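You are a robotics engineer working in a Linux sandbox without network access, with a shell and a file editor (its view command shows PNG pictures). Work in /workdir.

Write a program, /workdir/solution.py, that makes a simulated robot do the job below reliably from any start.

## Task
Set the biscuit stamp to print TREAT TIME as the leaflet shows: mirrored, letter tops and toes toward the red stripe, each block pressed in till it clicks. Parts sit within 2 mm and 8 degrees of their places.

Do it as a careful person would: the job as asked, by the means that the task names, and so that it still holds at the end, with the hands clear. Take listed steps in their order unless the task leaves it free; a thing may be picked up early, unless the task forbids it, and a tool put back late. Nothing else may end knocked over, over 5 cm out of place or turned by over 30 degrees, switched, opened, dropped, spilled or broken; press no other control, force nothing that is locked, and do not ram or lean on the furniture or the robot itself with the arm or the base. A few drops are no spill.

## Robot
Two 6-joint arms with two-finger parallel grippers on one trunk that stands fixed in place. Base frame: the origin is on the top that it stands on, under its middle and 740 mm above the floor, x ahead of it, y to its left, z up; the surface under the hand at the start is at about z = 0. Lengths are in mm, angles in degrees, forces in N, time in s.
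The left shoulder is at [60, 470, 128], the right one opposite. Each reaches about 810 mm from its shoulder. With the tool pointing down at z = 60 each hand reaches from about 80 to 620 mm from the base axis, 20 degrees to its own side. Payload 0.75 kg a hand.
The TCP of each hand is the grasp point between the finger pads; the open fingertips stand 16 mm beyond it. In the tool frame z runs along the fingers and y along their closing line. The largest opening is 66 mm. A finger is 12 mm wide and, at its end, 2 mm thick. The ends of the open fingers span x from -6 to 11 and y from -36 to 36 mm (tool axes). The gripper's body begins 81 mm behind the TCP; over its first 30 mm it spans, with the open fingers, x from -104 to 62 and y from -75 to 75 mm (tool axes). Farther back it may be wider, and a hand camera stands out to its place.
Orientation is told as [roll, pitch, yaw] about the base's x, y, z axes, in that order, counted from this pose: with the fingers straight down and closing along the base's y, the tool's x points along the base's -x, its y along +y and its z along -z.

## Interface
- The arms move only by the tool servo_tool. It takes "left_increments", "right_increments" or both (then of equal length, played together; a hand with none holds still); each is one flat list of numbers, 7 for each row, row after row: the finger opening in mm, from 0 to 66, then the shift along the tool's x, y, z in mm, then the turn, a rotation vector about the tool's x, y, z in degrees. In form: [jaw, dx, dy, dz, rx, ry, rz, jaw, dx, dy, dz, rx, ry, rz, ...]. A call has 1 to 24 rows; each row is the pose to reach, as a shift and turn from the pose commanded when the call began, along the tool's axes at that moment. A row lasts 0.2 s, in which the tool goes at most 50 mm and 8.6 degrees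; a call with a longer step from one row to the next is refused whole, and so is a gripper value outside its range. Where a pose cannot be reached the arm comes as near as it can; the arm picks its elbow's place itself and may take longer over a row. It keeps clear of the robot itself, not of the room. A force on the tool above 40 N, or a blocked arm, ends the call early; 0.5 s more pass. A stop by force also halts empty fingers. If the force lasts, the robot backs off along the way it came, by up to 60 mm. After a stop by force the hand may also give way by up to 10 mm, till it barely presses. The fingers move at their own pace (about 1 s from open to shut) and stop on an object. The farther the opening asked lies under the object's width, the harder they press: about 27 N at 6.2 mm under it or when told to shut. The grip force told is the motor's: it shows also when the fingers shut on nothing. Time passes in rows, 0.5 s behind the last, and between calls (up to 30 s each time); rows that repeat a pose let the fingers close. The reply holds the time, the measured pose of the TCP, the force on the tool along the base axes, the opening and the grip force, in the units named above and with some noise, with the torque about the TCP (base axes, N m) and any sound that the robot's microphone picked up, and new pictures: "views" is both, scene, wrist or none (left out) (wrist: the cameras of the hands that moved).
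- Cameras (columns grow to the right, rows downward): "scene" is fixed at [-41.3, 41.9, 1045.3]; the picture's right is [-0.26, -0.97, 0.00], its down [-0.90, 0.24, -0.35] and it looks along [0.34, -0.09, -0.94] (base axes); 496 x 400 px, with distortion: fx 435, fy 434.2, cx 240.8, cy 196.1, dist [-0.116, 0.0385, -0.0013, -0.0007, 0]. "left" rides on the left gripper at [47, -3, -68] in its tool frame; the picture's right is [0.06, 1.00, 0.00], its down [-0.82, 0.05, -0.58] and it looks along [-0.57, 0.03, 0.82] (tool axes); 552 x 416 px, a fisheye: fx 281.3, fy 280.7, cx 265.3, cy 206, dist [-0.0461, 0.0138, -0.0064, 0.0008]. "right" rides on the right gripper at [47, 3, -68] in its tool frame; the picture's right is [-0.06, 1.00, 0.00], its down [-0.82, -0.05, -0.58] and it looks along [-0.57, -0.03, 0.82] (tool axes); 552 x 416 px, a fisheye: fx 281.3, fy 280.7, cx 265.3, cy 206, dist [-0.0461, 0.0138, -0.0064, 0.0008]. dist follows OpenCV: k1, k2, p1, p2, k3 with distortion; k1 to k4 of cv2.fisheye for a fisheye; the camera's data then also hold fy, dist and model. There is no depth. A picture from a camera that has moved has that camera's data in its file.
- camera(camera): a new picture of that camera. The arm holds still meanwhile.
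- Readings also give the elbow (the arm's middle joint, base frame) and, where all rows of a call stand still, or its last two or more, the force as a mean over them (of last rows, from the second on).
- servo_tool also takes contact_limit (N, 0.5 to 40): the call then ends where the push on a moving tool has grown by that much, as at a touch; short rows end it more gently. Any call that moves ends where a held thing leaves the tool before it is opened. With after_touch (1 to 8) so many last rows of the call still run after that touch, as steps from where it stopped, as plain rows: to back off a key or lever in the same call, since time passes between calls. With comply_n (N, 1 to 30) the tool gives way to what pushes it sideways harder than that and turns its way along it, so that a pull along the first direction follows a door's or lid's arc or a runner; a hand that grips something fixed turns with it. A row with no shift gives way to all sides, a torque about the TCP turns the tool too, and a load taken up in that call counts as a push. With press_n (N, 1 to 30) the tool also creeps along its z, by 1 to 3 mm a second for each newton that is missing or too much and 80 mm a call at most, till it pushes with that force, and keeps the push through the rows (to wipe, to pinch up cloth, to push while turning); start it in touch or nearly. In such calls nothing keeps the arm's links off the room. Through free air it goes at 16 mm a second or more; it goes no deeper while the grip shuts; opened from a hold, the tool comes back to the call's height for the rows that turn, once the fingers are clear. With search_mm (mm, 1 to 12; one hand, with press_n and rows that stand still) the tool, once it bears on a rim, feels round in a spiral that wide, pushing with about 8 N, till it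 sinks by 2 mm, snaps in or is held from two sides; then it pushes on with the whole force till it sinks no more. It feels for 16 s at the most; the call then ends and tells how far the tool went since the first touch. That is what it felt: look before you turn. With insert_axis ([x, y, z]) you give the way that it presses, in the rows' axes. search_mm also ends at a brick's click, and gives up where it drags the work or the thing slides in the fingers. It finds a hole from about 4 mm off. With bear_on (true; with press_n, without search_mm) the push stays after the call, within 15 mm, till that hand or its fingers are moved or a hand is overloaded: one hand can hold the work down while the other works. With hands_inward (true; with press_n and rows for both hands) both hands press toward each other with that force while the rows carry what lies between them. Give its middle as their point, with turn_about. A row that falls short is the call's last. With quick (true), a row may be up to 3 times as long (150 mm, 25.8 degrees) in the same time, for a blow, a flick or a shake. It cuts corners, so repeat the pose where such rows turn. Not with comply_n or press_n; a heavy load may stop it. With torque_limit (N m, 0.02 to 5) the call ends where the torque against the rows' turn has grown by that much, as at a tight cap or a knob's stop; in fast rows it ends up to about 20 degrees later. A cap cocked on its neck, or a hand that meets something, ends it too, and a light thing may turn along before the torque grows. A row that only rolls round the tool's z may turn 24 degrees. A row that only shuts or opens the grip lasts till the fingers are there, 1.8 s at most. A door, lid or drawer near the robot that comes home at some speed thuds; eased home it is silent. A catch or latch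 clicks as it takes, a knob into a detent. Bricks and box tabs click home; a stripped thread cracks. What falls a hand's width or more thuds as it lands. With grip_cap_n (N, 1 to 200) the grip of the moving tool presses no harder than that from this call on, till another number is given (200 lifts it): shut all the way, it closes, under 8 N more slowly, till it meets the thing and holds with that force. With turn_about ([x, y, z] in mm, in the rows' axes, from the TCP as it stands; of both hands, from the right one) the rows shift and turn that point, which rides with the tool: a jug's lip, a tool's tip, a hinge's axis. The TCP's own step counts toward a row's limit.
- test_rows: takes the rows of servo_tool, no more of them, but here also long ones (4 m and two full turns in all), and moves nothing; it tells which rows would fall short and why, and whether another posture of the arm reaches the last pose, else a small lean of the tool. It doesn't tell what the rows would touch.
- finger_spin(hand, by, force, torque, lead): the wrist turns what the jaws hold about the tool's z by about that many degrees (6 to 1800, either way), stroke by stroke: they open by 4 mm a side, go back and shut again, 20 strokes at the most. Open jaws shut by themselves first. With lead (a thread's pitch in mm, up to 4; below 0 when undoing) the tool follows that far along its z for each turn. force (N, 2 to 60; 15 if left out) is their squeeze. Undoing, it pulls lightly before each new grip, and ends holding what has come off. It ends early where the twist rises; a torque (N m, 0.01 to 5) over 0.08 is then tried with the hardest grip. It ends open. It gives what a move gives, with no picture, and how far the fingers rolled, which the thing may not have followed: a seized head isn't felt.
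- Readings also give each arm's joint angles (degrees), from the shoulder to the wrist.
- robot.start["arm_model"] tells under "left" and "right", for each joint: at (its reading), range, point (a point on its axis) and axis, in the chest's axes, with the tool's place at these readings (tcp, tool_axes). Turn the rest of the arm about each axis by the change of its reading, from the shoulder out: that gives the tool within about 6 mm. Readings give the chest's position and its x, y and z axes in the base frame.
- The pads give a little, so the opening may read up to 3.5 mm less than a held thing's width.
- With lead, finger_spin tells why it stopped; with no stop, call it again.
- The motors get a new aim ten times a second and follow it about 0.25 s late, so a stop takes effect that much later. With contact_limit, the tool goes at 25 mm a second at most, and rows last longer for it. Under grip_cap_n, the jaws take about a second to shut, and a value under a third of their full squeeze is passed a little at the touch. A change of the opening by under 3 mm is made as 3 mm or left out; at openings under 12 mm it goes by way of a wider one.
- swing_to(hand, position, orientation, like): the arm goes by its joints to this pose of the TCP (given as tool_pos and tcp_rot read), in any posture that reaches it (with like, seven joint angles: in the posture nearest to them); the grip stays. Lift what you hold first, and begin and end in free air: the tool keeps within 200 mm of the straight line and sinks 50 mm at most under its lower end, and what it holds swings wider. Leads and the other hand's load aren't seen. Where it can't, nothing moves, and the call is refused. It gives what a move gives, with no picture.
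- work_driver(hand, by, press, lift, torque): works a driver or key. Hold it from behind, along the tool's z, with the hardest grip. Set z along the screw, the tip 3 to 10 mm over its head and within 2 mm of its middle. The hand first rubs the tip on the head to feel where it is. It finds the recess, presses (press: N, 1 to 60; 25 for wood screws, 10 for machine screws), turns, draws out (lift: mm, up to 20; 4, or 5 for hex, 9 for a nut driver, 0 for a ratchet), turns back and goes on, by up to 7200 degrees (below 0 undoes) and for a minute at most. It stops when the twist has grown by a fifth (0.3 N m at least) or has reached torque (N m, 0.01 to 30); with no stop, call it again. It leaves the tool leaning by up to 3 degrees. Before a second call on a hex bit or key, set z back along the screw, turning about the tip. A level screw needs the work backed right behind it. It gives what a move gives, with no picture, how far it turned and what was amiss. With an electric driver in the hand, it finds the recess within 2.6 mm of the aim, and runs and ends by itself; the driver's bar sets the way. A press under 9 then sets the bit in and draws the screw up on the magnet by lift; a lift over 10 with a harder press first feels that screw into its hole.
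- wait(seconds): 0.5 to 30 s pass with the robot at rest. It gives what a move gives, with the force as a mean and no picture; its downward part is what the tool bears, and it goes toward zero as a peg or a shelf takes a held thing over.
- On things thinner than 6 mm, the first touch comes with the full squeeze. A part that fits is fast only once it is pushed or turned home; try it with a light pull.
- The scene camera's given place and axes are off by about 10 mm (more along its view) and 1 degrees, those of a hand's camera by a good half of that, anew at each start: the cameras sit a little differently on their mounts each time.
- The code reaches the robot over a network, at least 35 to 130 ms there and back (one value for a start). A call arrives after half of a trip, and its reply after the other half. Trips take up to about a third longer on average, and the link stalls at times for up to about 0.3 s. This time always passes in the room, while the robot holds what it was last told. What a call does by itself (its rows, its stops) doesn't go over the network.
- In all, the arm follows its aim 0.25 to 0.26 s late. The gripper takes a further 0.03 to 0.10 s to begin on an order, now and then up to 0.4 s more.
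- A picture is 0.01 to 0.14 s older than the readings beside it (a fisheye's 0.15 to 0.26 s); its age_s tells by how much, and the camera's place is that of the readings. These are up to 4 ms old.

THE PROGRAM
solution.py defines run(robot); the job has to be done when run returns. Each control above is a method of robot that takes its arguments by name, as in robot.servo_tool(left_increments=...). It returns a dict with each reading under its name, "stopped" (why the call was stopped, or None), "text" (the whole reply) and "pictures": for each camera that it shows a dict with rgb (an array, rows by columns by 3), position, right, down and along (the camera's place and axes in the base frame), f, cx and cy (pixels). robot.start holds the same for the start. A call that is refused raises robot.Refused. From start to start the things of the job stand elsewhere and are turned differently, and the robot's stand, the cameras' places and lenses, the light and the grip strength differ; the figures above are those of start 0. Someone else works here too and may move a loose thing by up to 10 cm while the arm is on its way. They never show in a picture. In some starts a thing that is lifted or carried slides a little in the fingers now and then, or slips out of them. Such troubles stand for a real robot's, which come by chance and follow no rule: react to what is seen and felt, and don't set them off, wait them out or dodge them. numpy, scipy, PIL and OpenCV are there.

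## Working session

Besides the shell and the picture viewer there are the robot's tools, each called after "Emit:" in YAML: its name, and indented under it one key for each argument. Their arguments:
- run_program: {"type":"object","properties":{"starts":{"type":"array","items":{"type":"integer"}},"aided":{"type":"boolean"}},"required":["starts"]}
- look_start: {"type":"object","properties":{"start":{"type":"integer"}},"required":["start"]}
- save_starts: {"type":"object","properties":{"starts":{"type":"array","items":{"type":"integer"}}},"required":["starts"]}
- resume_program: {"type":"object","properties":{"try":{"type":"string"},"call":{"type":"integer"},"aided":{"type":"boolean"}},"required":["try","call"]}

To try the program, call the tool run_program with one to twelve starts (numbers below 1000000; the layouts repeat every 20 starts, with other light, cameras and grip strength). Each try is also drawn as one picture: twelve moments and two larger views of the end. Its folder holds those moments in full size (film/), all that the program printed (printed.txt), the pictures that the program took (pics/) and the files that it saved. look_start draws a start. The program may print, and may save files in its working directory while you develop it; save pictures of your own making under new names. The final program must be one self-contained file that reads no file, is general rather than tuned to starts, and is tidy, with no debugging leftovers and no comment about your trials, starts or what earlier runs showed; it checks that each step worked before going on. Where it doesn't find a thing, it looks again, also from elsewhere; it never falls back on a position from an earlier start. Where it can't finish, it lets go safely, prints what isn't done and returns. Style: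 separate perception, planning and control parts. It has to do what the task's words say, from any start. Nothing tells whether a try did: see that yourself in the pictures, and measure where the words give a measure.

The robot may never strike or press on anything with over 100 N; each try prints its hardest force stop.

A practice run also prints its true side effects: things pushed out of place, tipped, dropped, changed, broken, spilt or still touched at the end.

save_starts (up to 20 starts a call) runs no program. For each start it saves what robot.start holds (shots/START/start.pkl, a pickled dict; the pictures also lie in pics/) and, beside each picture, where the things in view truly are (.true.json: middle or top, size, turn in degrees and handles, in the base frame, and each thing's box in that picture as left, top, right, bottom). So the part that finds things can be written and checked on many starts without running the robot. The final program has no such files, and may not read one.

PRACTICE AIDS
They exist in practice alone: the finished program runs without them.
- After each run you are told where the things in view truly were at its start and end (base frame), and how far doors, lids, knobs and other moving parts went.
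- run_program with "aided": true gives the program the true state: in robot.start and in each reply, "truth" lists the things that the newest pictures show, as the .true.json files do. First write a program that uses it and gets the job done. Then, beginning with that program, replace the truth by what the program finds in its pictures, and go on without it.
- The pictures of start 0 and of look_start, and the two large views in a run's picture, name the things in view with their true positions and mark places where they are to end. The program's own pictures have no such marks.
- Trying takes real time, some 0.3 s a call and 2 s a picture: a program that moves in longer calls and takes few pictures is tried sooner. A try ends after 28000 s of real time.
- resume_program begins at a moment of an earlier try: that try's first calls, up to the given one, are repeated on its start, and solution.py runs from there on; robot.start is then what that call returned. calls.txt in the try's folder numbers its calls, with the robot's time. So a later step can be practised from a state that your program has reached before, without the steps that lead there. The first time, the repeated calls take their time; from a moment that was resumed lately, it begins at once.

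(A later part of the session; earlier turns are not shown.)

```bash
cd /workdir && cat src/l_job.py
```

```text
# =============================================================================
# The job
# =============================================================================

# Views of the bar for the calibration, for the right arm: offset from its middle, yaw and lean.
CALIBRATION_VIEWS = (((0, -40, 170), 0, 0), ((0, -40, 120), 45, 0), ((0, -40, 100), 90, 0), ((0, -100, 90), 90, 0),
                     ((-20, -90, 150), -30, 0), ((-20, -60, 140), -80, 0), ((-60, -100, 110), 0, -20), ((20, -60, 130), 0, 30))
MAX_STEPS, MAX_SEARCHES, MAX_ATTEMPTS = 300, 6, 12


class Job:
    def __init__(self, robot):
        self.robot = robot
        self.arms = [Arm(robot, hand) for hand in ("left", "right")]
        self.world = World([arm.kinematics.shoulder for arm in self.arms])
        self.unparked = list(self.arms)
        self.grasp = self.held = None
        self.clicked, self.unpressed, self.searches = set(), set(), 0

    # ---- getting about ----

    def travel(self, arm, posture, jaw):
        """Take an arm to a posture along a clear way."""
        hold = self.grasp.hold if self.grasp and self.grasp.arm is arm else None
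        for _ in range(2):
            path = route(self.world, arm.kinematics, arm.true_joints, posture, max(jaw, arm.opening), hold)
            if path is None:
                raise Trouble(f"there is no clear way for the {arm.hand} arm")
            if not arm.follow(path, jaw):
                raise Trouble(f"the {arm.hand} arm was stopped on its way")
            if np.abs(arm.true_joints - posture).max() < 2.5:
                return
        raise Trouble(f"the {arm.hand} arm didn't arrive")

    def park(self, arm):
        if arm in self.unparked:
            rest = tool_pose(arm.kinematics.shoulder * [1, 0.96, 0] + [170, 0, 250], -20 * arm.side)
            self.travel(arm, arm.kinematics.posture(rest), OPEN)
            self.unparked.remove(arm)

    def go(self, arm, posture, jaw=OPEN):
        """Travel, once the other arm is out of the way."""
        for other in self.arms:
            if other is not arm:
                self.park(other)
        self.unparked = [arm]
        self.travel(arm, posture, jaw)

    # ---- looking ----

    def scene_picture(self):
        for arm in self.arms:
            self.park(arm)
        return Picture(self.robot.camera(camera="scene")["pictures"]["scene"])

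    def find_bar(self):
        """Find the bar from afar, then calibrate both arms on close views of it."""
        picture = self.scene_picture()
        middle = inverse(picture.frame) @ level_pose(260, 0, 0)
        for place in bar_places(picture, middle, (200, 200), np.arange(-180, 180, 4), 3):
            self.world.bar = self.world.board = picture.frame @ place
            if all(self.calibrate_arm(arm) for arm in self.arms):
                return
        raise Trouble("the stamp bar wasn't found")

    def calibrate_arm(self, arm):
        world, calibration, pictures = self.world, arm.calibration, []
        calibration.views = []
        for offset, yaw, lean in CALIBRATION_VIEWS:
            position = world.bar[:3, 3] * [1, 1, 0] + np.array(offset) * [1, -arm.side, 1]
            posture = arm.kinematics.posture(tool_pose(position, -arm.side * yaw, lean))
            if arm.kinematics.room(posture) < 3 or world.clearance(arm.kinematics, posture, OPEN)[0] < 12:
                continue
            self.go(arm, posture)
            if not pictures:
                calibration.seen_mount = find_mount([arm.look()], arm.opening, arm.told_mount)
            picture = arm.look()
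            pictures.append(picture)
            fit = fit_bar(picture, inverse(picture.frame) @ world.bar, rough=25 if calibration.views else 70)
            trace("calview", arm.hand, untwist(inverse(world.bar) @ picture.frame @ fit.frame), fit.support, fit.count)
            if fit.support > 0.7:
                calibration.add(picture.joints, fit)
                world.bar = world.board = calibrate([other.calibration for other in self.arms], world.bar)
        if len(calibration.views) < 4:
            return False
        calibration.seen_mount = find_mount(pictures, arm.opening, arm.told_mount)
        world.bar = world.board = calibrate([other.calibration for other in self.arms], world.bar)
        trace("cal", arm.hand, calibration.values, world.bar[:3, 3], heading(world.bar[:3, 0]))
        return True

    def survey(self):
        """Look over the board and the table round it for blocks; each time from other places."""
        world, spread = self.world, np.random.default_rng(self.searches)
        for arm in sorted(self.arms, key=lambda arm: arm not in self.unparked):
            for x, y in ((-60, 90), (100, 90), (100, 270), (-60, 270)):
                place = world.board[:3, 3] + [x, y * arm.side, -20] + min(self.searches, 3) * spread.uniform(-30, 30, 3) * [1, 1, 0]
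                for _, posture in itertools.islice(viewpoints(world, [arm], place, 140), 1):
                    self.go(arm, posture)
                    note_spots(world, arm.look(), 450)
        if self.searches:
            note_spots(world, self.scene_picture(), 1400)
        self.searches += 1

    def inspect(self, block):
        """Take a close look at a place where there may be a block; each time from another side."""
        world = self.world
        for arm, posture in viewpoints(world, self.arms, block.position):
            tool = arm.kinematics.forward(posture)
            if all(angle_between(tool, earlier) > 50 for earlier in block.views):
                block.views.append(tool)
                self.go(arm, posture)
                picture = arm.look()
                note_blocks(world, picture, 220)
                if block.sighted is picture and len(block.views) < 4:
                    return
                break
        if block in world.blocks:
            world.blocks.remove(block)

    def look_at_load(self):
        """Measure how the block sits in the fingers, and read it; returns the picture."""
        grasp, block = self.grasp, self.held
        picture = grasp.arm.look()
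        if grasp.arm.opening < 10:
            raise Trouble("a block slipped out of the fingers")
        fit = fit_held(picture, grasp.hold)
        trace("held", picture, fit, grasp.hold)
        if fit.support > (0.55 if rest_of(picture.tool @ fit.frame) == "upright" else 0.78):
            grasp.hold = fit.frame
        block.frame = picture.tool @ grasp.hold
        fingers, picture.hidden = picture.hidden, picture.beyond_lens
        note_glyph(picture, block)
        picture.hidden, grasp.hold = fingers, inverse(picture.tool) @ block.frame
        return picture

    def look_at_bar(self, picture):
        """The bar's pose as this picture has it; None if it has moved, which is noted."""
        world, camera = self.world, inverse(picture.frame)
        held = camera @ self.held.frame if self.held else None
        for rough in (0, 25, 110):
            fit = fit_bar(picture, camera @ world.bar, world.filled, held, rough)
            trace("bar", picture, fit, world.bar)
            if fit.support > 0.7 and fit.count > 40:
                bar = picture.frame @ fit.frame
                if distance(bar, world.bar) < 6 and abs(heading((inverse(world.bar) @ bar)[:3, 0])) < 3:
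                    return bar
                world.bar = level_pose(*bar[:2, 3], heading(bar[:3, 0]), bar[2, 3])
                return None
        raise Trouble("the bar isn't where it was")

    # ---- handling ----

    def pick(self, block, grasp):
        """Look at the block from just above, and take it if the plan still holds."""
        world, arm = self.world, grasp.arm
        planned = grasp.tool(block.frame)
        block.attempts += 1
        block.missed.append(planned)
        self.go(arm, arm.kinematics.posture(shifted(planned, HOVER * Z)), grasp.opening)
        block.missed.pop()
        picture = arm.look()
        confirm_block(picture, block)
        note_blocks(world, picture, 170)
        plan = plan_grasp(world, self.arms, [block]) if block.sure and block in world.blocks else None
        if plan is None:
            return
        grasp = plan[1]
        target = grasp.tool(block.frame)
        if grasp.arm is not arm or distance(target, planned) > 10 or angle_between(target, planned) > 12:
            return
        block.missed.append(target)
        if not (arm.line(shifted(target, 14 * Z), 8) and arm.line(target, 8)):
            raise Trouble("the fingers met something on their way down")
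        arm.settle(target, 1.2, 3)
        trace("at", arm, target)
        if distance(arm.tool, target) > 4:
            block.doubt()
            raise Trouble("the fingers didn't get round the block")
        arm.grip(0)
        trace("at", arm, target)
        if abs(arm.opening - grasp.width + 1.2) > 2.8:
            block.doubt()
            arm.grip(grasp.opening)
            raise Trouble("the fingers didn't close on the block")
        grasp.hold = shifted(grasp.hold, ((inverse(arm.tool) @ block.frame)[:3, 3] - grasp.hold[:3, 3]) * [1, 0, 1])
        world.blocks.remove(block)
        self.grasp, self.held, block.missed = grasp, block, []
        if not arm.line(shifted(target, HOVER * Z)):
            raise Trouble("the block couldn't be lifted")

    def put_away(self):
        """Put the held block into its pocket if it can go there, else set it down."""
        grasp, block = self.grasp, self.held
        grasp.tries += 1
        self.look_at_load()
        pocket = block.glyph and grasp.tries <= 3 and plan_pocket(self.world, grasp, block.glyph)
        if pocket:
            self.insert(*pocket)
        elif grasp.tries <= 8:
            self.set_down()
        else:
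            self.lay_down()

    def set_down(self):
        world, grasp, block, arm = self.world, self.grasp, self.held, self.grasp.arm
        plan = plan_set_down(world, self.arms, grasp, block, arm.tool)
        if plan is None:
            raise Trouble("there is no place to set a block down")
        trace("setdown", plan)
        hold = grasp.hold
        self.go(arm, arm.kinematics.posture(shifted(plan.tool, HOVER * Z)), 0)
        picture = self.look_at_load()
        cover_block(picture, picture.hidden, inverse(picture.frame) @ block.frame, 6)
        note_blocks(world, picture, 170)
        target = shifted(plan.tool, (lowest_point(plan.tool @ hold) - lowest_point(plan.tool @ grasp.hold)) * Z)
        if tilt(target @ grasp.hold) > tilt(target @ hold) + 4 or not has_room(world, grasp, target, None)[0] \
                or any(distance(other.frame, plan.frame) < 35 for other in world.blocks):
            return
        if not (arm.line(shifted(target, 10 * Z), 8) and arm.line(target, 5, touching=True)) or distance(arm.tool, target) > 5:
            raise Trouble("the block met something on its way down")
        trace("at", arm, target)
        resting = levelled(arm.tool @ grasp.hold)
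        block.frame = pose(np.r_[resting[:2, 3], plan.frame[2, 3]], resting[:3, :3])
        world.blocks.append(block)
        self.let_go()

    def let_go(self):
        arm, opening = self.grasp.arm, self.grasp.opening
        self.grasp = self.held = None
        arm.grip(opening)
        if not arm.line(shifted(arm.tool, HOVER * Z)):
            raise Trouble("the hand couldn't be drawn back")

    def insert(self, index, place):
        """Bring the held block over its pocket, look, lower it in and press it home."""
        world, grasp, block, arm = self.world, self.grasp, self.held, self.grasp.arm
        self.go(arm, arm.kinematics.posture(shifted(grasp.tool(world.bar @ place), ABOVE_SEAT * Z)), 0)
        hold = grasp.hold
        bar = self.look_at_bar(self.look_at_load())
        if bar is None or block.glyph != ROW[index] or block.readings < 2 or angle_between(hold, grasp.hold) > 10 \
                or not plan_pocket(world, grasp, block.glyph):
            return
        target = grasp.tool(pose((bar @ place)[:3, 3], turn(heading(bar[:3, 0]) * Z) @ place[:3, :3]))
        aside = 0.6 * ((index - 1 in world.filled) - (index + 1 in world.filled)) * bar[:3, 0]
        self.lower_into_pocket(arm, target, aside)
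        if self.press_in(arm):
            self.clicked.add(index)
        else:
            self.look_at_load()
            if block.position[2] > (bar @ place)[2, 3] + 4:
                raise Trouble("the block slid in the fingers and didn't go into its pocket")
            self.unpressed.add(index)
        world.filled.add(index)
        self.let_go()
        self.check_seat(arm, index)

    @staticmethod
    def lower_into_pocket(arm, target, aside):
        """Pass the neighbours' heads, then the pocket's rim; feel for the way if the block stops on either."""
        arm.clicked = False
        for height in (27, 19, 10, 0):
            goal = shifted(target, height * Z + (height > 0) * aside)
            if not arm.line(goal, 5, touching=height < 15) and not arm.clicked:
                raise Trouble("the block met something on its way into the bar")
            if height == 0 or height < 15 and arm.tool[2, 3] > goal[2, 3] + 3:
                break
            arm.settle(goal, 0.6, 4 if height < 20 else 1)
            trace("at", arm, goal)
        for _ in range(3):
            trace("at", arm, target)
            if arm.clicked or arm.tool[2, 3] < target[2, 3] + 3.5:
                return
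            arm.search(20)
        raise Trouble("the block didn't go into its pocket")

    @staticmethod
    def press_in(arm):
        """Push harder and harder until it clicks; returns whether it did."""
        for force in (14, 22, 30, 38, 46):
            if arm.clicked or not arm.push(force):
                break
            trace("pushed", force, arm.force, arm.tool[:3, 3], arm.clicked)
        arm.relax()
        return arm.clicked

    def check_seat(self, arm, index):
        """See from above that the right block stands in a pocket; returns the bar's pose, unless it is empty."""
        world, picture = self.world, arm.look()
        bar = self.look_at_bar(picture)
        bar = world.bar if bar is None else bar
        found = read_glyph(picture, inverse(picture.frame) @ bar @ seat(index))
        trace("seat", picture, bar @ seat(index), index, found, index not in self.unpressed)
        if found is None and index in self.unpressed:
            world.filled.remove(index)
            self.unpressed.remove(index)
            self.clicked.discard(index)
            world.blocks.append(Block(world.bar @ seat(index)))
            raise Trouble("a block isn't in its pocket")
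        if found not in (None, (ROW[index], False)):
            self.clicked.discard(index)
        return bar

    def press_home(self, index):
        """Press with the shut fingers on a block that may not be fast."""
        arm, tool = plan_press(self.world, self.arms, index)
        self.go(arm, arm.kinematics.posture(shifted(self.world.bar @ tool, 15 * Z)), 40)
        top = self.check_seat(arm, index) @ tool
        arm.grip(0)
        arm.line(shifted(top, 5 * Z), 5)
        arm.settle(shifted(top, 5 * Z), 0.8, 3)
        arm.clicked = False
        arm.line(top, 5, touching=True)
        if self.press_in(arm):
            self.clicked.add(index)
        self.unpressed.remove(index)
        arm.line(shifted(top, HOVER * Z))

    def recover(self):
        """After trouble: get the hand up, and note a block that it has lost."""
        for arm in self.unparked:
            if self.world.clearance(arm.kinematics, arm.true_joints, arm.opening, load=self.grasp and self.grasp.hold)[0] < 15:
                arm.line(shifted(arm.tool, HOVER * Z))
        if self.grasp:
            arm = self.grasp.arm
            lost = Block(pose(np.r_[(arm.tool @ self.grasp.hold)[:2, 3], 22]))
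            arm.grip(0)
            if arm.opening < 10:
                self.world.blocks.append(lost)
                self.grasp = self.held = None

    # ---- the whole ----

    def step(self):
        """Do the next thing; returns False when there is nothing left to do or to try."""
        world = self.world
        if any(arm.popped for arm in self.arms):
            self.unpressed |= world.filled
            for arm in self.arms:
                arm.popped = False
        sure = [block for block in world.blocks if block.sure]
        if len(sure) + len(world.filled) + bool(self.held) >= len(ROW):
            world.blocks = sure
        doubtful = [block for block in world.blocks if not block.sure]
        if self.held:
            self.put_away()
        elif self.unpressed:
            self.press_home(min(self.unpressed))
        elif len(world.filled) == len(ROW):
            return False
        elif doubtful:
            here = self.unparked[0].tool if self.unparked else world.bar
            self.inspect(min(doubtful, key=lambda block: distance(block.frame, here)))
        elif plan := plan_grasp(world, self.arms, [block for block in sure if block.attempts < MAX_ATTEMPTS]):
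            trace("plan", *plan)
            self.pick(*plan)
        elif self.searches < MAX_SEARCHES:
            self.survey()
        else:
            return False
        return True

    def work(self):
        for _ in range(MAX_STEPS):
            trace("state", self)
            try:
                if not self.step():
                    return
            except Trouble as trouble:
                trace("TROUBLE", trouble)
                print(f"Trying again: {trouble}.")
                self.recover()

    def finish(self):
        """Let go of what is still held, get both hands clear and tell what isn't done."""
        for action in [self.lay_down] * bool(self.held) + [lambda arm=arm: self.park(arm) for arm in self.arms]:
            try:
                action()
            except (Trouble, self.robot.Refused) as trouble:
                print(f"While clearing up: {trouble}.")
        done = self.clicked - self.unpressed
        left = [f"{index + 1} ({glyph})" for index, glyph in enumerate(ROW) if index not in done]
        print("Not done: the right block hasn't clicked into pocket " + ", ".join(left) + "." if left else "The stamp is set.")

    def lay_down(self):
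        """Lower the held block straight down till it bears on something, and let go."""
        arm = self.grasp.arm
        for _ in range(40):
            goal = shifted(arm.tool, -6 * Z)
            if not arm.line(goal, 6, touching=True) or arm.tool[2, 3] > goal[2, 3] + 4.5:
                break
        self.world.blocks.append(Block(pose((arm.tool @ self.grasp.hold)[:3, 3])))
        self.let_go()


def run(robot):
    job = Job(robot)
    trace("start", robot.start)
    try:
        job.find_bar()
        job.work()
    except (Trouble, robot.Refused) as trouble:
        print(f"Giving up: {trouble}.")
    job.finish()
```

```bash
cd /workdir && cat src/a_head.py src/b_models.py src/c_picture.py src/d_bar.py
```

```text
"""Set the biscuit stamp to print TREAT TIME.

Parts of this file: geometry and part models, perception, arm calibration,
planning, control, and the job itself (run).  Lengths are in mm, angles in degrees.
"""
import itertools

import cv2
import numpy as np
from scipy.optimize import least_squares

# =============================================================================
# Geometry
# =============================================================================

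X, Y, Z = np.eye(3)
FINGERS_DOWN = np.diag([-1.0, 1.0, -1.0])


def turn(vector):
    """Rotation matrix of a rotation vector."""
    return cv2.Rodrigues(np.radians(np.asarray(vector, float)))[0]


def turn_vector(matrix):
    """Rotation vector of a rotation matrix."""
    skew = np.array([matrix[2, 1] - matrix[1, 2], matrix[0, 2] - matrix[2, 0], matrix[1, 0] - matrix[0, 1]]) / 2
    sine, cosine = np.linalg.norm(skew), (np.trace(matrix) - 1) / 2
    if cosine < -0.9:
        return np.degrees(cv2.Rodrigues(np.ascontiguousarray(matrix))[0].ravel())
    return np.degrees(skew * (np.arctan2(sine, cosine) / sine if sine > 1e-12 else 1.0))


def pose(position=(0, 0, 0), rotation=None):
    """A 4 x 4 pose, or a stack of them."""
    position, rotation = np.asarray(position, float), np.eye(3) if rotation is None else rotation
    result = np.zeros(np.broadcast_shapes(position.shape[:-1], rotation.shape[:-2]) + (4, 4))
    result[..., :3, :3], result[..., :3, 3], result[..., 3, 3] = rotation, position, 1.0
    return result


def twist(six):
    """Pose from a shift and a rotation vector."""
    return pose(six[:3], turn(six[3:]))


def untwist(frame):
    return np.r_[frame[:3, 3], turn_vector(frame[:3, :3])]


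def inverse(frame):
    return pose(-frame[:3, :3].T @ frame[:3, 3], frame[:3, :3].T)


def carry(frame, points):
    """Points moved by a pose, or by each of a stack of poses."""
    if frame.ndim == 2:
        return np.asarray(points, float) @ frame[:3, :3].T + frame[:3, 3]
    return points @ np.swapaxes(frame[:, :3, :3], 1, 2) + frame[:, None, :3, 3]


def shifted(frame, shift):
    return pose(frame[..., :3, 3] + shift, frame[..., :3, :3])


def unit(vectors):
    return vectors / (np.linalg.norm(vectors, axis=-1, keepdims=True) + 1e-12)


def nearest_rotation(matrix):
    u, _, v = np.linalg.svd(matrix)
    return u @ v


def heading(vector):
    return np.degrees(np.arctan2(vector[..., 1], vector[..., 0]))


def wrap(angle):
    return (angle + 180) % 360 - 180


def distance(a, b):
    return float(np.linalg.norm(a[:3, 3] - b[:3, 3]))


def angle_between(a, b):
    return float(np.linalg.norm(turn_vector(a[:3, :3].T @ b[:3, :3])))


def box_corners(low, high):
    return np.array(list(itertools.product(*zip(low, high))), float)


def tool_pose(position, yaw, lean=0.0):
    """Fingers down, turned by yaw; a positive lean lifts the side of the hand camera."""
    return pose(position, turn(yaw * Z) @ FINGERS_DOWN @ turn(lean * Y))


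# =============================================================================
# The parts
# =============================================================================

# Bar frame: x along the row of pockets, y toward the red stripe, z up, origin on the middle of its top.
PITCH, POCKET, POCKET_DEPTH = 18.0, (14.75, 20.8), 8.0
BAR_HALF, STRIPE_FROM, BAR_TOP, BOARD_TOP = (113.0, 19.0), 13.4, 43.0, 12.0
BAR = ((-116, -22, -31), (116, 22, 0))
# The board, the cradle on it and the room that the leaflets stand in, in the frame of the bar in its cradle.
BOARD, CRADLE = ((-320, -108, -60), (320, 212, -31)), ((-131, -31, -31), (131, 31, -22))
LEAFLET_FACE, BEHIND_BOARD = pose([0, 220, -BAR_TOP], turn(-25 * X)), ((-600, 295, -60), (600, 600, 230))
# The leaflet's row as seen from above, left to right with the stripe on top.
ROW = ("paw", "E", "M", "I", "T", "bone", "T", "A", "E", "R", "T", "paw")

# Block frame: as the bar's when the block is set; origin in the middle of its head.
HEAD = (np.array([-8.5, -12.0, -7.5]), np.array([8.5, 12.0, 7.5]))
FOOT = (np.array([-6.9, -10.0, -14.5]), np.array([6.9, 10.0, -7.5]))
GLYPH = (np.array([-6.8, -9.6, 7.5]), np.array([6.8, 9.6, 10.5]))
BLOCK = (np.array([-8.5, -12.0, -14.5]), np.array([8.5, 12.0, 10.5]))
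HEAD_ROUND, FOOT_ROUND = 0.6, 1.1


class Block:
    """A loose block.  Unless it is `sure`, only its place is known; once its glyph is read, y points to that one's top."""

    def __init__(self, frame, sure=False):
        self.frame, self.sure = frame, sure
        self.glyph, self.readings = None, 0
        self.views, self.sighted = [], None
        self.attempts, self.missed = 0, []

    def doubt(self):
        self.sure, self.glyph, self.readings, self.views = False, None, 0, []

    @property
    def position(self):
        return self.frame[:3, 3]


def pocket_x(index):
    return (index - (len(ROW) - 1) / 2) * PITCH


def seat(index):
    """Pose, in the bar's frame, of a block that is set."""
    return pose([pocket_x(index), 0, -HEAD[0][2]])


# =============================================================================
# Perception
# =============================================================================

class Picture:
    """One picture with its lens.  `frame` is the best known pose of the camera in the base frame."""

    def __init__(self, data):
        self.rgb = np.ascontiguousarray(np.asarray(data["rgb"])[..., :3], dtype=np.float32)
        self.smooth = cv2.GaussianBlur(self.rgb, (0, 0), 0.7)
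        self.size = np.array(self.rgb.shape[1::-1])
        self.focal = np.array([data["f"], data.get("fy", data["f"])], float)
        self.centre = np.array([data["cx"], data["cy"]], float)
        self.fisheye = data.get("model") == "fisheye"
        self.dist = np.asarray(data.get("dist", np.zeros(5)), float)
        axes = np.array([data["right"], data["down"], data["along"]], float).T
        self.told = pose(data["position"], nearest_rotation(axes))
        self.frame = self.told
        self.hidden = np.zeros(self.rgb.shape[:2], np.uint8)
        if self.fisheye:
            self.hidden[:] = 1
            cv2.circle(self.hidden, tuple(int(c) for c in self.size // 2), int(0.5 * self.size[0]), 0, -1)
        self.beyond_lens = self.hidden.copy()

    def project(self, points):
        """Pixels of points given in the camera's frame."""
        k, flat, depth = self.dist, points[..., :2], points[..., 2:]
        if self.fisheye:
            radius = np.linalg.norm(flat, axis=-1, keepdims=True) + 1e-9
            theta = np.arctan2(radius, depth)
            t2 = np.minimum(theta * theta, 2.0)
            return flat * (theta * (1 + t2 * (k[0] + t2 * (k[1] + t2 * (k[2] + t2 * k[3])))) / radius) \
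                * self.focal + self.centre
        flat = flat / np.maximum(depth, 1e-3)
        a, b = flat[..., 0], flat[..., 1]
        r2 = a * a + b * b
        gain = 1 + r2 * (k[0] + r2 * (k[1] + r2 * k[4]))
        bent = np.stack([a * gain + 2 * k[2] * a * b + k[3] * (r2 + 2 * a * a),
                         b * gain + k[2] * (r2 + 2 * b * b) + 2 * k[3] * a * b], -1)
        return bent * self.focal + self.centre

    def pixels(self, points):
        """Pixels of points given in the base frame."""
        return self.project(carry(inverse(self.frame), points))

    def rays(self, pixels):
        """Directions, in the camera's frame, of pixels."""
        pixels = np.asarray(pixels, float).reshape(-1, 1, 2)
        lens = np.array([[self.focal[0], 0, self.centre[0]], [0, self.focal[1], self.centre[1]], [0, 0, 1]])
        undo = cv2.fisheye.undistortPoints if self.fisheye else cv2.undistortPoints
        flat = undo(pixels, lens, self.dist).reshape(-1, 2)
        return unit(np.c_[flat, np.ones(len(flat))])

    def on_level(self, pixels, height):
        """Where the rays of pixels meet a level plane."""
        rays, eye = self.rays(pixels) @ self.frame[:3, :3].T, self.frame[:3, 3]
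        return eye + rays * ((height - eye[2]) / np.minimum(rays[:, 2:], -1e-3))

    def sample(self, pixels, image=None):
        image = self.smooth if image is None else image
        pixels = np.asarray(pixels, np.float32)
        return cv2.remap(image, pixels[..., 0], pixels[..., 1], cv2.INTER_LINEAR, borderMode=cv2.BORDER_REPLICATE)

    def shows(self, pixels, hidden=None, rim=3):
        hidden = self.hidden if hidden is None else hidden
        inside = ((pixels >= rim) & (pixels < self.size - 1 - rim)).all(-1)
        index = np.clip(np.rint(pixels), 0, self.size - 1).astype(int)
        return inside & (hidden[index[..., 1], index[..., 0]] == 0)

    def cover(self, mask, points, margin=0):
        """Mark the outline of a convex body (points in the camera's frame) in a mask."""
        if (points[:, 2] > -0.5 * np.linalg.norm(points, axis=1)).all():
            hull = cv2.convexHull(np.rint(self.project(points)).astype(np.int32))
            cv2.fillConvexPoly(mask, hull, 1)
            if margin:
                cv2.polylines(mask, [hull], True, 1, 2 * margin + 1)

    def flatten(self, plane, xs, ys):
        """The picture as it lies on the xy plane of a frame (given in the camera's frame), and what shows."""
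        grid = np.stack([*np.meshgrid(xs, ys), np.zeros((len(ys), len(xs)))], -1)
        pixels = self.project(carry(plane, grid))
        return self.sample(pixels), self.shows(pixels)


class Edges:
    """Points on the edges of a model, each with the edge's direction and the side that faces outward."""

    def __init__(self, lines, spacing):
        points, along, outward, line_of = [], [], [], []
        for number, (start, end, out) in enumerate(lines):
            start, end = np.asarray(start, float), np.asarray(end, float)
            count = max(2, round(np.linalg.norm(end - start) / spacing))
            for share in (np.arange(count) + 0.5) / count:
                points.append(start + share * (end - start))
                along.append(unit(end - start))
                outward.append(out)
                line_of.append(number)
        self.points, self.along = np.array(points), np.array(along)
        self.outward, self.line = np.array(outward, float), np.array(line_of)

    def in_picture(self, picture, frame, chosen=slice(None)):
        """Pixels of the points and the edges' outward normals in the picture."""
        points = self.points[chosen]
        pixels = picture.project(carry(frame, points))
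        along = unit(picture.project(carry(frame, points + 0.1 * self.along[chosen])) - pixels)
        normals = along[:, ::-1] * [-1, 1]
        out = picture.project(carry(frame, points + 0.1 * self.outward[chosen])) - pixels
        return pixels, normals * np.where((normals * out).sum(1) < 0, -1, 1)[:, None]


def find_steps(picture, pixels, normals, reach, strength):
    """Along each normal, the offset and size of the best step; strength() rates colour gradients."""
    offsets = np.arange(-np.ceil(2 * reach) - 2, np.ceil(2 * reach) + 3) / 2
    colours = picture.sample(pixels[:, None] + offsets[None, :, None] * normals[:, None])
    size = strength(colours[:, 2:] - colours[:, :-2], colours[:, 1:-1])
    inner = size[:, 1:-1]
    peaks = np.where((inner >= size[:, :-2]) & (inner >= size[:, 2:]), inner, 0)
    best = (np.sqrt(np.maximum(peaks, 0)) / (1 + 0.7 * (offsets[2:-2] / reach) ** 2)).argmax(1)
    rows = np.arange(len(best))
    before, top, after = size[rows, best], size[rows, best + 1], size[rows, best + 2]
    refined = np.clip(0.25 * (before - after) / np.minimum(before - 2 * top + after, -1e-6), -0.25, 0.25)
    return offsets[best + 2] + refined, peaks[rows, best]


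class Fit:
    """A model's pose in the camera's frame and how well the picture bears it out."""

    def __init__(self, frame, support=0.0, count=0, information=None):
        self.frame, self.support, self.count, self.information = frame, support, count, information


def fit_edges(picture, edges, frame, visible, strength, floor, reaches, prior, spread):
    """Move a model until its edges lie on the picture's.

    visible(frame) picks the edge points that show; the pose is held toward `prior`
    with `spread` (mm and degrees about the model's own axes).
    """
    stiffness = np.diag(1 / np.asarray(spread, float) ** 2)
    nudges = [twist(1e-2 * step) for step in np.eye(6)]
    for reach in reaches:
        chosen = np.flatnonzero(visible(frame))
        if len(chosen) < 12:
            return Fit(frame)
        points = edges.points[chosen]
        pixels, normals = edges.in_picture(picture, frame, chosen)
        offset, size = find_steps(picture, pixels, normals, reach, strength)
        found = size > floor
        slope = np.stack([((picture.project(carry(frame @ nudge, points)) - pixels) * normals).sum(1) / 1e-2
                          for nudge in nudges], 1)
        drift, step = untwist(inverse(prior) @ frame), np.zeros(6)
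        for scale in (0.7 * reach, 0.4 * reach, max(0.25 * reach, 0.4)):
            weight = found / (1 + ((offset - slope @ step) / scale) ** 2) ** 2 / max(0.5, 0.3 * reach) ** 2
            information = (slope.T * weight) @ slope
            step = np.linalg.solve(information + stiffness, (slope.T * weight) @ offset - stiffness @ drift)
        frame = frame @ twist(step)
    good = found & (np.abs(offset - slope @ step) < 0.8)
    return Fit(frame, good.mean(), int(good.sum()), information)


# ---- the bar ----------------------------------------------------------------

def bar_edges():
    lines = []
    (w, h), (half_x, half_y) = np.array(POCKET) / 2, BAR_HALF
    for index in range(len(ROW)):
        x = pocket_x(index)
        for side in (-1, 1):
            lines.append(([x + side * w, -h + 1.5, 0], [x + side * w, h - 1.5, 0], -side * X))
            lines.append(([x - w + 1.5, side * h, 0], [x + w - 1.5, side * h, 0], -side * Y))
    lines.append(([-half_x + 2, -half_y, 0], [half_x - 2, -half_y, 0], -Y))
    lines.append(([-half_x + 2, STRIPE_FROM, 0], [half_x - 2, STRIPE_FROM, 0], Y))
    for side in (-1, 1):
        for _ in range(2):
            lines.append(([side * half_x, -half_y + 1, 0], [side * half_x, STRIPE_FROM - 1, 0], side * X))
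    return Edges(lines, 3.0)


BAR_EDGES = bar_edges()


def blue_falls(gradient, colour):
    """The grey frame is bluer than the wood, the stripe and the board around it."""
    return -gradient[..., 2] / (colour[..., 2].max(1, keepdims=True) + 25)


def redness(rgb):
    return (rgb[..., 0] - 1.6 * rgb[..., 1] + 0.6 * rgb[..., 2]) / (rgb.sum(-1) / 3 + 20)


def bar_pattern(xs, ys):
    """How blue and how red the bar's top is, seen straight from above."""
    x, y = np.meshgrid(xs, ys)
    top = (np.abs(x) < BAR_HALF[0]) & (np.abs(y) < BAR_HALF[1])
    pockets = (np.abs(x % PITCH - PITCH / 2) < POCKET[0] / 2) & (np.abs(y) < POCKET[1] / 2) & (np.abs(x) < 6 * PITCH)
    stripe = top & (y > STRIPE_FROM)
    return np.stack([top & ~pockets & ~stripe, stripe], -1).astype(np.float32)


def bar_places(picture, guess, span, yaws, count):
    """Likely poses of the bar (camera frame) on the level of `guess`, within `span` of it."""
    cell = 1.5
    half = np.array([84, 18])
    pattern = cv2.GaussianBlur(bar_pattern(*(np.arange(-n, n + 1) * cell for n in half)), (0, 0), 1.2)
    pattern -= pattern.mean((0, 1))
    room = np.ceil(np.array(span) / cell).astype(int)
    places = []
    for yaw in yaws:
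        plane = guess @ pose(rotation=turn(yaw * Z))
        flat, shown = picture.flatten(plane, *(np.arange(-n, n + 1) * cell for n in half + room))
        blue = flat[..., 2] / (cv2.blur(flat[..., 2], (31, 31)) + 10)
        cues = np.stack([np.clip(blue - 1, -0.6, 0.8), np.clip(redness(flat) - 0.25, 0, 0.6) * 2], -1)
        match = cv2.matchTemplate((cues * shown[..., None]).astype(np.float32), pattern, cv2.TM_CCORR)
        peaks = np.argwhere((match == cv2.dilate(match, np.ones((5, 5), np.uint8))) & (match > 0.7 * match.max()))
        places += [(match[r, c], plane @ pose([(c - room[0]) * cell, (r - room[1]) * cell, 0])) for r, c in peaks]
    places.sort(key=lambda place: -place[0])
    return [frame for _, frame in places[:count]]


def fit_bar(picture, guess, filled=(), held=None, rough=0):
    """Pose of the bar in the camera's frame, from a guess; set blocks and a held one hide parts of it."""
    hidden = picture.hidden.copy()
    if held is not None:
        cover_block(picture, hidden, held, 4)

    def refine(start, reaches, spread):
        mask = hidden.copy()
        for index in filled:
            for box in (HEAD, GLYPH):
                picture.cover(mask, carry(start @ seat(index), box_corners(*box)), 2)

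        def visible(frame):
            points = carry(frame, BAR_EDGES.points)
            steep = np.abs(unit(points) @ frame[:3, 2]) > 0.3
            return steep & picture.shows(picture.project(points), mask)

        scale = picture.focal[0] / np.linalg.norm(carry(start, BAR_EDGES.points), axis=1).min()
        reaches = [max(1.5, scale * mm) for mm in reaches]
        return fit_edges(picture, BAR_EDGES, start, visible, blue_falls, 0.035, reaches, start, spread)

    if rough:
        fits = [refine(start, (5, 5, 4, 3, 2, 1.5, 1, 0.5), (20, 20, 20, 4, 4, 4))
                for start in bar_places(picture, guess, (rough, rough), np.arange(-9, 10, 3), 5)]
        if not fits:
            return Fit(guess)
        guess = max(fits, key=lambda fit: fit.count).frame
        fits = [refine(guess @ pose(step * PITCH * X), (2, 1.2, 0.7), (6, 6, 6, 2, 2, 2)) for step in (0, -1, 1)]
        guess = max(fits, key=lambda fit: 2 * fit.count - fit.count / max(fit.support, 0.01)).frame
    fit = refine(guess, (3, 2, 1.2, 0.7), (6, 6, 6, 2, 2, 2))
    return refine(fit.frame, (0.7, 0.5), (6, 6, 6, 2, 2, 2))
```

```bash
cd /workdir && cat src/e_fingers.py src/f_blocks.py src/g_glyph.py src/g_stock.py
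```

```text
# ---- the fingers ------------------------------------------------------------

# Outline of the finger on the +y side when the jaws are shut (tool frame): its end, outer ridge and inner edge.
FINGER_LINES = (((8.7, 0.0, 16.0), (-1.6, 0.0, 16.1), 8),
                ((8.7, 0.8, 16.0), (16.2, 17.25, -22.0), 25),
                ((-1.6, 0.0, 16.1), (-22.0, 5.55, -42.0), 25))
FINGER_END = np.array([3.5, 0.0, 16.0])


def finger_outline(opening):
    points = np.vstack([np.add(a, np.linspace(0.1, 0.9, count)[:, None] * np.subtract(b, a))
                        for a, b, count in FINGER_LINES]) + opening / 2 * Y
    return np.vstack([points, points * [1, -1, 1]])


def find_mount(pictures, opening, told):
    """Pose of the hand camera in the tool frame, from where the fingers show in its pictures."""
    ridges = 0
    for picture in pictures:
        slopes = [cv2.Sobel(picture.smooth, cv2.CV_32F, *order) for order in ((1, 0), (0, 1))]
        ridges = ridges + np.minimum(sum((slope * slope).sum(-1) for slope in slopes), 120.0 ** 2) ** 0.25
    lens, outline = pictures[0], finger_outline(opening)
    across = np.arange(-13, 13.1, 1.0)
    shifts = np.array(list(itertools.product(across, across, np.arange(-30, 30.1, 2.0)))) @ told[:3, :3].T
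    for blur, cell in ((2.0, 0.4), (1.0, 0.15), (0.6, 0.0)):
        image = cv2.GaussianBlur(ridges, (0, 0), blur) - cv2.GaussianBlur(ridges, (0, 0), 4 * blur + 2)
        scores = np.concatenate([lens.sample(lens.project(carry(inverse(told), outline - part[:, None])), image).mean(1)
                                 for part in np.array_split(shifts, 8)])
        best = shifts[scores.argmax()]
        shifts = best + cell * np.array(list(itertools.product(range(-4, 5), repeat=3)))
    return shifted(told, best)


def cover_fingers(picture, mount, opening):
    """Mark the parts of a hand camera's picture that the fingers hide."""
    (apex, corner, _), (ridge, knee, _), (_, inner, _) = (map(np.array, line) for line in FINGER_LINES)
    knee, inner = ridge + 1.25 * (knee - ridge), corner + 1.3 * (inner - corner)
    path = [inner, corner, apex, ridge, knee, (24, 34, -36), (24, 70, -36), (-30, 70, -60)]
    path = np.vstack([np.linspace(a, b, 8) for a, b in zip(path, path[1:] + path[:1])]) + opening / 2 * Y
    for side in (1, -1):
        outline = np.rint(picture.project(carry(inverse(mount), path * [1, side, 1]))).astype(np.int32)
        cv2.fillPoly(picture.hidden, [outline], 1)
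        cv2.polylines(picture.hidden, [outline], True, 1, 5)


# ---- the blocks -------------------------------------------------------------

def hits_box(eye, through, box, beyond):
    """Whether rays from the eye through points meet a box, before those points or beyond them too."""
    rays = through - eye
    rays[np.abs(rays) < 1e-9] = 1e-9
    a, b = (box[0] - eye) / rays, (box[1] - eye) / rays
    enter, leave = np.minimum(a, b).max(1), np.maximum(a, b).min(1)
    return (enter < leave) & (beyond | (enter < 1))


class BlockEdges(Edges):
    """The edges of a block's head and foot, which are a little rounded."""

    def __init__(self, spacing):
        lines, faces, radii = [], [], []
        for (low, high), radius in ((HEAD, HEAD_ROUND), (FOOT, FOOT_ROUND)):
            middle, half = (low + high) / 2, (high - low) / 2 - radius
            for along, a, b in ((X, Y, Z), (Y, X, Z), (Z, X, Y)):
                for first, second in itertools.product((a, -a), (b, -b)):
                    if low is HEAD[0] or second[2] < 1:
                        centre, reach = middle + half * (first + second), (half - 0.7) * along
                        lines.append((centre - reach, centre + reach, first + second))
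                        faces.append((first, second))
                        radii.append(radius)
        super().__init__(lines, spacing)
        self.core, self.faces, self.radius = self.points, np.array(faces)[self.line], np.array(radii)[self.line, None]

    def seen_from(self, frame):
        """Set the points on the rounded edges for this view; returns which are outline and which creases."""
        eye = inverse(frame)[:3, 3]
        facing = ((eye - self.core)[:, None] * self.faces).sum(-1) > 0
        rim = facing[:, 0] != facing[:, 1]
        across = unit(np.cross(self.along, eye - self.core))
        across *= np.sign((across * self.outward).sum(1, keepdims=True))
        across = np.where(rim[:, None], across, unit(self.outward))
        self.points = self.core + self.radius * across
        outside = self.points + 0.8 * across
        outline = rim & ~np.any([hits_box(eye, outside, box, True) for box in (HEAD, FOOT, GLYPH)], 0)
        self.unhidden = facing.any(1) & ~np.any([hits_box(eye, outside, box, False) for box in (HEAD, FOOT)], 0)
        return outline, self.unhidden & ~rim


BLOCK_EDGES = BlockEdges(1.2)


def cover_block(picture, mask, frame, margin=0):
    for box in (HEAD, FOOT, GLYPH):
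        picture.cover(mask, carry(frame, box_corners(*box)), margin)


def pale_falls(gradient, colour):
    """A block is redder than the board and bluer than the wood."""
    level = colour.max(1, keepdims=True) + 25
    return np.maximum(-gradient[..., 0] / level[..., 0], -gradient[..., 2] / level[..., 2])


def fit_block(picture, frame, reaches, spread, hidden=None, prior=None):
    """Pose of a block in the camera's frame from its outline; reaches are in mm."""
    def visible(frame):
        outline, _ = BLOCK_EDGES.seen_from(frame)
        return outline & picture.shows(picture.project(carry(frame, BLOCK_EDGES.points)), hidden)

    scale = picture.focal[0] / np.linalg.norm(frame[:3, 3])
    return fit_edges(picture, BLOCK_EDGES, frame, visible, pale_falls, 0.03, [max(1.2, scale * mm) for mm in reaches],
                     frame if prior is None else prior, spread)


def paleness(rgb):
    return np.log(np.minimum(rgb[..., 0], 1.25 * rgb[..., 2]) + 15)


def find_spots(picture, within):
    """Places of pale spots of a block's size that the camera sees from above, at most `within` from it."""
    cell, height, eye = 2.5, 22.0, picture.frame[:3, 3]
    xs, ys = (np.arange(max(low, middle - within), min(high, middle + within), cell)
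              for middle, low, high in zip(eye, (-120, -680), (680, 680)))
    flat, shown = picture.flatten(inverse(picture.frame) @ pose(height * Z), xs, ys)
    pale = cv2.GaussianBlur(paleness(flat), (0, 0), 0.8)
    ground = cv2.morphologyEx(pale, cv2.MORPH_OPEN, cv2.getStructuringElement(cv2.MORPH_ELLIPSE, (19, 19)))
    rise = cv2.GaussianBlur((pale - ground) * shown, (0, 0), 2.2)
    rows, columns = np.nonzero((rise == cv2.dilate(rise, np.ones((13, 13), np.uint8))) & (rise > 0.3) & shown)
    spots = np.c_[xs[columns], ys[rows], np.full(len(rows), height)]
    reach = np.linalg.norm(spots - eye, axis=1)
    return spots[(reach < within) & (eye[2] - height > 0.4 * reach)]


# How a block can rest: its rotation at yaw 0, the height of its origin, and the yaws that look different.
RESTS = {"flat": (turn(-90 * Y), 8.5, 360), "on edge": (turn(90 * X), 12.0, 360),
         "upright": (np.eye(3), 14.5, 180), "inverted": (turn(180 * X), 10.5, 180)}
COARSE_EDGES = BlockEdges(2.5)
RESTING_SPREAD = np.array([4.0, 4.0, 1.3, 1.0, 1.0, 8.0])


def rest_of(frame):
    """The name of the rest that is nearest to a pose."""
    axis = np.abs(frame[2, :3]).argmax()
    return ("flat", "on edge", "upright" if frame[2, 2] > 0 else "inverted")[axis]


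def levelled(frame):
    """A block's pose with its tilt from the nearest rest taken out."""
    axis = np.abs(frame[2, :3]).argmax()
    up = frame[:3, axis] * np.sign(frame[2, axis])
    return pose(frame[:3, 3], turn(unit(np.cross(up, Z)) * np.degrees(np.arccos(min(up[2], 1.0)))) @ frame[:3, :3])


def fit_resting(picture, frame, reaches):
    """A block's pose in the base frame, held near its level and its rest."""
    spread = np.sqrt(np.kron(np.eye(2), frame[:3, :3].T ** 2) @ RESTING_SPREAD ** 2)
    fit = fit_block(picture, inverse(picture.frame) @ frame, reaches, spread)
    fit.rating = rate_block(picture, fit.frame) if fit.count else -1.0
    fit.frame = picture.frame @ fit.frame
    return fit


def rate_block(picture, frame, hidden=None):
    """How well a block at this pose (camera frame) explains the picture: near 1 if it does."""
    middle, scale = picture.project(frame[:3, 3]), picture.focal[0] / np.linalg.norm(frame[:3, 3])
    low, high = (np.clip(middle + way * 30 * scale, 0, picture.size).astype(int) for way in (-1, 1))
    window, eye = np.s_[low[1]:high[1], low[0]:high[0]], inverse(frame)[:3, 3]
    body, glyph, seams = np.zeros((3, *picture.hidden.shape), np.uint8)
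    for mask, box in ((body, HEAD), (body, FOOT), (glyph, GLYPH)):
        picture.cover(mask, carry(frame, box_corners(*box)))
    outline, crease = BLOCK_EDGES.seen_from(frame)
    for line in np.unique(BLOCK_EDGES.line[BLOCK_EDGES.unhidden]):
        ends = BLOCK_EDGES.points[BLOCK_EDGES.unhidden & (BLOCK_EDGES.line == line)][[0, -1]]
        cv2.polylines(seams, [np.rint(picture.project(carry(frame, ends))).astype(np.int32)], False, 1, int(1.5 * scale) + 2)
    if eye[2] < HEAD[0][2]:
        picture.cover(seams, carry(frame, box_corners(HEAD[0], HEAD[1] * [1, 1, -1])), 2)
    body, glyph, seams, colour = body[window], glyph[window], seams[window], picture.smooth[window]
    shown = (picture.hidden if hidden is None else hidden)[window] == 0
    if eye[2] < HEAD[1][2]:
        glyph = glyph & ~body

    def grown(mask, pixels):
        return cv2.dilate(mask, np.ones((3, 3), np.uint8), iterations=int(pixels)) > 0

    inside = ~grown(1 - body | glyph, 2) & shown
    if inside.sum() < 20:
        return -1.0
    around, area = grown(body, 5 * scale) & ~grown(body, 1) & shown, body.sum()
    pale = paleness(colour)
    cream = np.median(colour[inside & (pale >= np.percentile(pale[inside], 60))], 0)
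    tint = np.log((colour[..., 0] + 5) / (colour[..., 2] + 5) * (cream[2] + 5) / (cream[0] + 5))
    shade, red = pale - paleness(cream), np.clip((redness(colour) - redness(cream) - 0.17) / 0.1, 0, 1)
    creamy = (tint > -0.12) & (tint < 0.2 - 0.35 * shade)
    busy = np.hypot(*np.gradient(pale)) > 0.06
    marked = (glyph > 0) & shown
    faults = (1 - creamy[inside].mean(),
              2 * (around & creamy & (shade > -0.35)).sum() / area,
              3 * (busy & inside & (seams == 0)).sum() / area,
              2 * (red * (shade < -0.7))[(around | inside) & ~grown(glyph, 2)].sum() / area,
              max(0, marked.sum() - 4 * (shade[marked] < -0.6).sum()) / area)
    pixels, normals = BLOCK_EDGES.in_picture(picture, frame, outline)
    weight = picture.shows(pixels, hidden) * np.linalg.norm(
        np.cross(unit(BLOCK_EDGES.points[outline] - eye), BLOCK_EDGES.along[outline]), axis=1)
    _, size = find_steps(picture, pixels, normals, 1.0, pale_falls)
    edges = (weight * np.minimum(size / 0.05, 1)).sum() / (weight.sum() + 1)
    rate_block.parts = (edges, *faults)
    return float(edges - sum(faults))


def shows_whole(picture, position):
    """Whether nothing hides a block at this place."""
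    ring = np.array([turn(angle * Z) @ X for angle in range(0, 360, 30)]) * 15
    centre = carry(inverse(picture.frame), position)
    return bool(picture.shows(picture.project(np.vstack([centre, centre + ring]))).all())


def identify(picture, spot, levels):
    """The best fit of a resting block to the pale spot at this place."""
    camera = inverse(picture.frame)
    pixel = picture.pixels(spot)
    scale = picture.focal[0] / np.linalg.norm(carry(camera, spot))
    blurred = np.log(cv2.GaussianBlur(picture.rgb[..., ::2], (0, 0), 0.7 * scale) + 25)
    slopes = np.dstack([cv2.Sobel(blurred, cv2.CV_32F, *order, scale=scale / 8) for order in ((1, 0), (0, 1))])
    shifts = scale * np.array(list(itertools.product(np.arange(-10, 10.1, 1.25), repeat=2)))
    guesses = []
    for level, (rotation, height, period) in itertools.product(levels, RESTS.values()):
        middle = picture.on_level(pixel, level + height)[0]
        scored = []
        for yaw in range(0, period, 10):
            frame = camera @ pose(middle, turn(yaw * Z) @ rotation)
            outline, crease = COARSE_EDGES.seen_from(frame)
            pixels, normals = COARSE_EDGES.in_picture(picture, frame, outline | crease)
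            slope, outline = picture.sample(pixels + shifts[:, None], slopes), outline[outline | crease]
            rise = slope[..., :2] * normals[:, :1] + slope[..., 2:] * normals[:, 1:]
            fall = np.where(outline, np.maximum(0, -rise.min(-1)), np.abs(rise[..., 0]))
            scores = (fall / (fall + 0.08)) @ np.where(outline, 1, 0.6) / (outline.sum() + 0.3 * (~outline).sum())
            scored.append((scores.max(), yaw, pixel + shifts[scores.argmax()]))
        for before, (score, yaw, place), after in zip(scored[-1:] + scored, scored, scored[1:] + scored[:1]):
            if score >= max(before[0], after[0]):
                guesses.append((score, pose(picture.on_level(place, level + height)[0], turn(yaw * Z) @ rotation)))
    guesses.sort(key=lambda guess: -guess[0])
    fits = [fit_resting(picture, frame, (1.5, 1.2, 0.8, 0.5)) for _, frame in guesses[:5 + 5 * len(levels)]]
    identify.fits = fits
    return max(fits, key=lambda fit: fit.rating)


def refit(picture, frame):
    """The best fit of a resting block near the pose that it is thought to have."""
    fits = []
    for shift in itertools.product((0, -4, 4), (0, -4, 4), (0,)):
        fits.append(fit_resting(picture, shifted(frame, shift), (3, 2, 1.2, 0.8, 0.5)))
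        if fits[-1].rating > 0.88:
            break
    return max(fits, key=lambda fit: fit.rating)


def fit_held(picture, hold):
    """Pose, in the tool frame, of the block between the fingers; it may have slid or turned on the pads."""
    camera = inverse(picture.frame) @ picture.tool

    def fit_from(start, reaches, spread):
        spread = np.sqrt(np.kron(np.eye(2), start[:3, :3].T ** 2) @ np.array(spread) ** 2)
        fit = fit_block(picture, camera @ start, reaches, spread, picture.beyond_lens)
        fit.rating = rate_block(picture, fit.frame, picture.beyond_lens) + fit.support if fit.count else -1.0
        fit.frame = inverse(camera) @ fit.frame
        return fit

    best = fit_from(hold, (2, 1.5, 1, 0.5), (1.5, 1, 1.5, 0.5, 1.5, 0.5))
    if best.support < 0.8:
        for x, z, angle in itertools.product((-4, 0, 4), (-3, 1, 5), (-16, 0, 16)):
            start = pose(hold[:3, 3] + [x, 0, z], turn(angle * Y) @ hold[:3, :3])
            fit = fit_from(start, (3, 2.5, 2, 1.2, 0.8, 0.5), (3, 1, 3, 0.5, 8, 0.5))
            if fit.rating > best.rating + 0.1:
                best = fit
    return best


# ---- the glyphs -------------------------------------------------------------

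# As they stand on the blocks (mirrored), top toward +y: strokes, and discs as (x, y, radius).
STROKE = 1.6
GLYPH_STROKES = {
    "I": [[(0, 9), (0, -9)]],
    "T": [[(0, 9), (0, -9)], [(-5.7, 9), (5.7, 9)]],
    "E": [[(-5.7, 9), (5.7, 9), (5.7, -9), (-5.7, -9)], [(5.7, 0), (-3, 0)]],
    "M": [[(-5.7, -9), (-5.7, 9), (0, -3), (5.7, 9), (5.7, -9)]],
    "A": [[(-5.7, -9), (0, 9), (5.7, -9)], [(-3.8, -3), (3.8, -3)]],
    "R": [[(5.7, -9), (5.7, 9), (-3, 9), (-5.7, 6.2), (-5.7, 2.8), (-3, 0), (5.7, 0)], [(0, 0), (-5.7, -9)]],
    "bone": [[(-0.9, 6), (-0.9, -6)], [(0.9, 6), (0.9, -6)]],
    "paw": []}
GLYPH_DISCS = {"bone": [(x, y, 2.7) for x in (-2.6, 2.6) for y in (-6.7, 6.7)],
               "paw": [(0, -3.5, 3.9), (-5.3, 2.7, 1.8), (5.3, 2.7, 1.8), (-2, 6.6, 1.8), (2, 6.6, 1.8)]}
SYMMETRIC = ("I", "bone")
HALF_TURN = pose(rotation=turn(180 * Z))


def glyph_image(name, eye, half, cell):
    """What a raised glyph hides of the head's top, seen from an eye in the block's frame."""
    fine = cell / 4
    image = np.zeros(4 * (2 * half[::-1] + 1), np.uint8)
    for z in np.linspace(GLYPH[0][2], GLYPH[1][2], 7):
        gain = (eye[2] - GLYPH[0][2]) / (eye[2] - z)

        def place(points):
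            return np.rint((eye[:2] + (np.array(points) - eye[:2]) * gain) / fine + 4 * half + 1.5).astype(np.int32)

        for stroke in GLYPH_STROKES[name]:
            cv2.polylines(image, [place(stroke)], False, 255, round(STROKE / fine))
        for x, y, radius in GLYPH_DISCS.get(name, ()):
            cv2.circle(image, tuple(map(int, place((x, y)))), round(radius / fine), 255, -1)
    return cv2.GaussianBlur(cv2.resize(image, None, fx=0.25, fy=0.25, interpolation=cv2.INTER_AREA), (0, 0), 0.35 / cell)


def read_glyph(picture, frame):
    """The glyph on a block (camera frame) and whether it stands half a turn round; None unless that is clear."""
    cell, half, play = 0.25, np.array([30, 44]), 6
    matches = []
    for turned in (False, True):
        view = frame @ HALF_TURN if turned else frame
        eye = inverse(view)[:3, 3]
        flat, shown = picture.flatten(view @ pose(GLYPH[0][2] * Z), *(np.arange(-n, n + 1) * cell for n in half + play))
        if eye[2] < 0.55 * np.linalg.norm(eye) or shown[play:-play, play:-play].mean() < 0.9:
            return None
        green = flat[..., 1]
        dark = np.clip((0.8 - green / np.percentile(green[play:-play, play:-play], 90)) / 0.35, 0, 1).astype(np.float32)
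        for name in GLYPH_STROKES:
            if not (turned and name in SYMMETRIC):
                image = glyph_image(name, eye, half, cell).astype(np.float32)
                matches.append((cv2.matchTemplate(dark, image, cv2.TM_CCOEFF_NORMED).max(), name, turned))
    matches.sort(reverse=True)
    read_glyph.matches = matches
    return matches[0][1:] if matches[0][0] > 0.7 and matches[0][0] - matches[1][0] > 0.08 else None


# ---- keeping stock of the loose blocks ----------------------------------------

def note_glyph(picture, block):
    """Read a block's glyph, if the picture shows it."""
    found = read_glyph(picture, inverse(picture.frame) @ block.frame)
    trace("glyph", picture, block, found)
    if found:
        block.readings = block.readings + 1 if found == (block.glyph, False) else 1
        block.glyph, block.frame = found[0], block.frame @ HALF_TURN if found[1] else block.frame


def confirm_block(picture, block):
    """Bring a block's pose up to date from a close picture, or doubt it if it isn't there."""
    fit = refit(picture, block.frame)
    trace("refit", picture, fit, block.frame)
    near = distance(fit.frame, block.frame) < 3.5 and angle_between(fit.frame, block.frame) < 4
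    if fit.support > 0.65 and fit.rating > 0.6 or near and fit.support > 0.55 and fit.rating > 0.15:
        block.frame = levelled(fit.frame)
        note_glyph(picture, block)
    else:
        block.doubt()


def block_at(picture, blocks, spot):
    """The block, if any, that a pale spot in this picture belongs to."""
    eye = picture.frame[:3, 3]
    misses = [np.linalg.norm(np.cross(block.position - eye, unit(spot - eye))) for block in blocks]
    return blocks[int(np.argmin(misses))] if blocks and min(misses) < 20 else None


def loose_spots(world, picture, within):
    """Pale spots that aren't part of the bar, the leaflet or the robot."""
    camera = inverse(picture.frame) @ world.bar
    picture.cover(picture.hidden, carry(camera, box_corners(*BAR)), 1)
    for index in world.filled:
        picture.cover(picture.hidden, carry(camera @ seat(index), box_corners(*BLOCK)), 3)
    spots = find_spots(picture, within)
    return spots[world.distances(spots, blocks=[]) > 4] if len(spots) else spots


def note_spots(world, picture, within):
    """Add the spots of a picture from afar as blocks that still need a close look."""
    for spot in loose_spots(world, picture, within):
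        if block_at(picture, world.blocks, spot) is None:
            world.blocks.append(Block(pose(spot)))


def note_blocks(world, picture, within):
    """Identify what a close picture shows, apart from the blocks that are known already."""
    for spot in loose_spots(world, picture, within):
        known = block_at(picture, world.blocks, spot)
        if known is not None and known.sure:
            continue
        fit = identify(picture, spot, world.levels(spot))
        trace("identify", picture, fit, spot)
        if fit.rating > 0.75 and shows_whole(picture, fit.frame[:3, 3]):
            block = known or Block(None)
            block.frame, block.sure = levelled(fit.frame), True
            note_glyph(picture, block)
            world.blocks = [other for other in world.blocks if other is not known
                            and distance(other.frame, block.frame) > (15 if other.sure else 25)] + [block]
        elif known is not None and (fit.rating > 0.3 or not shows_whole(picture, spot)):
            known.frame, known.sighted = pose(spot), picture
        elif known is None and fit.rating > 0.4:
            world.blocks.append(Block(pose(spot)))
```

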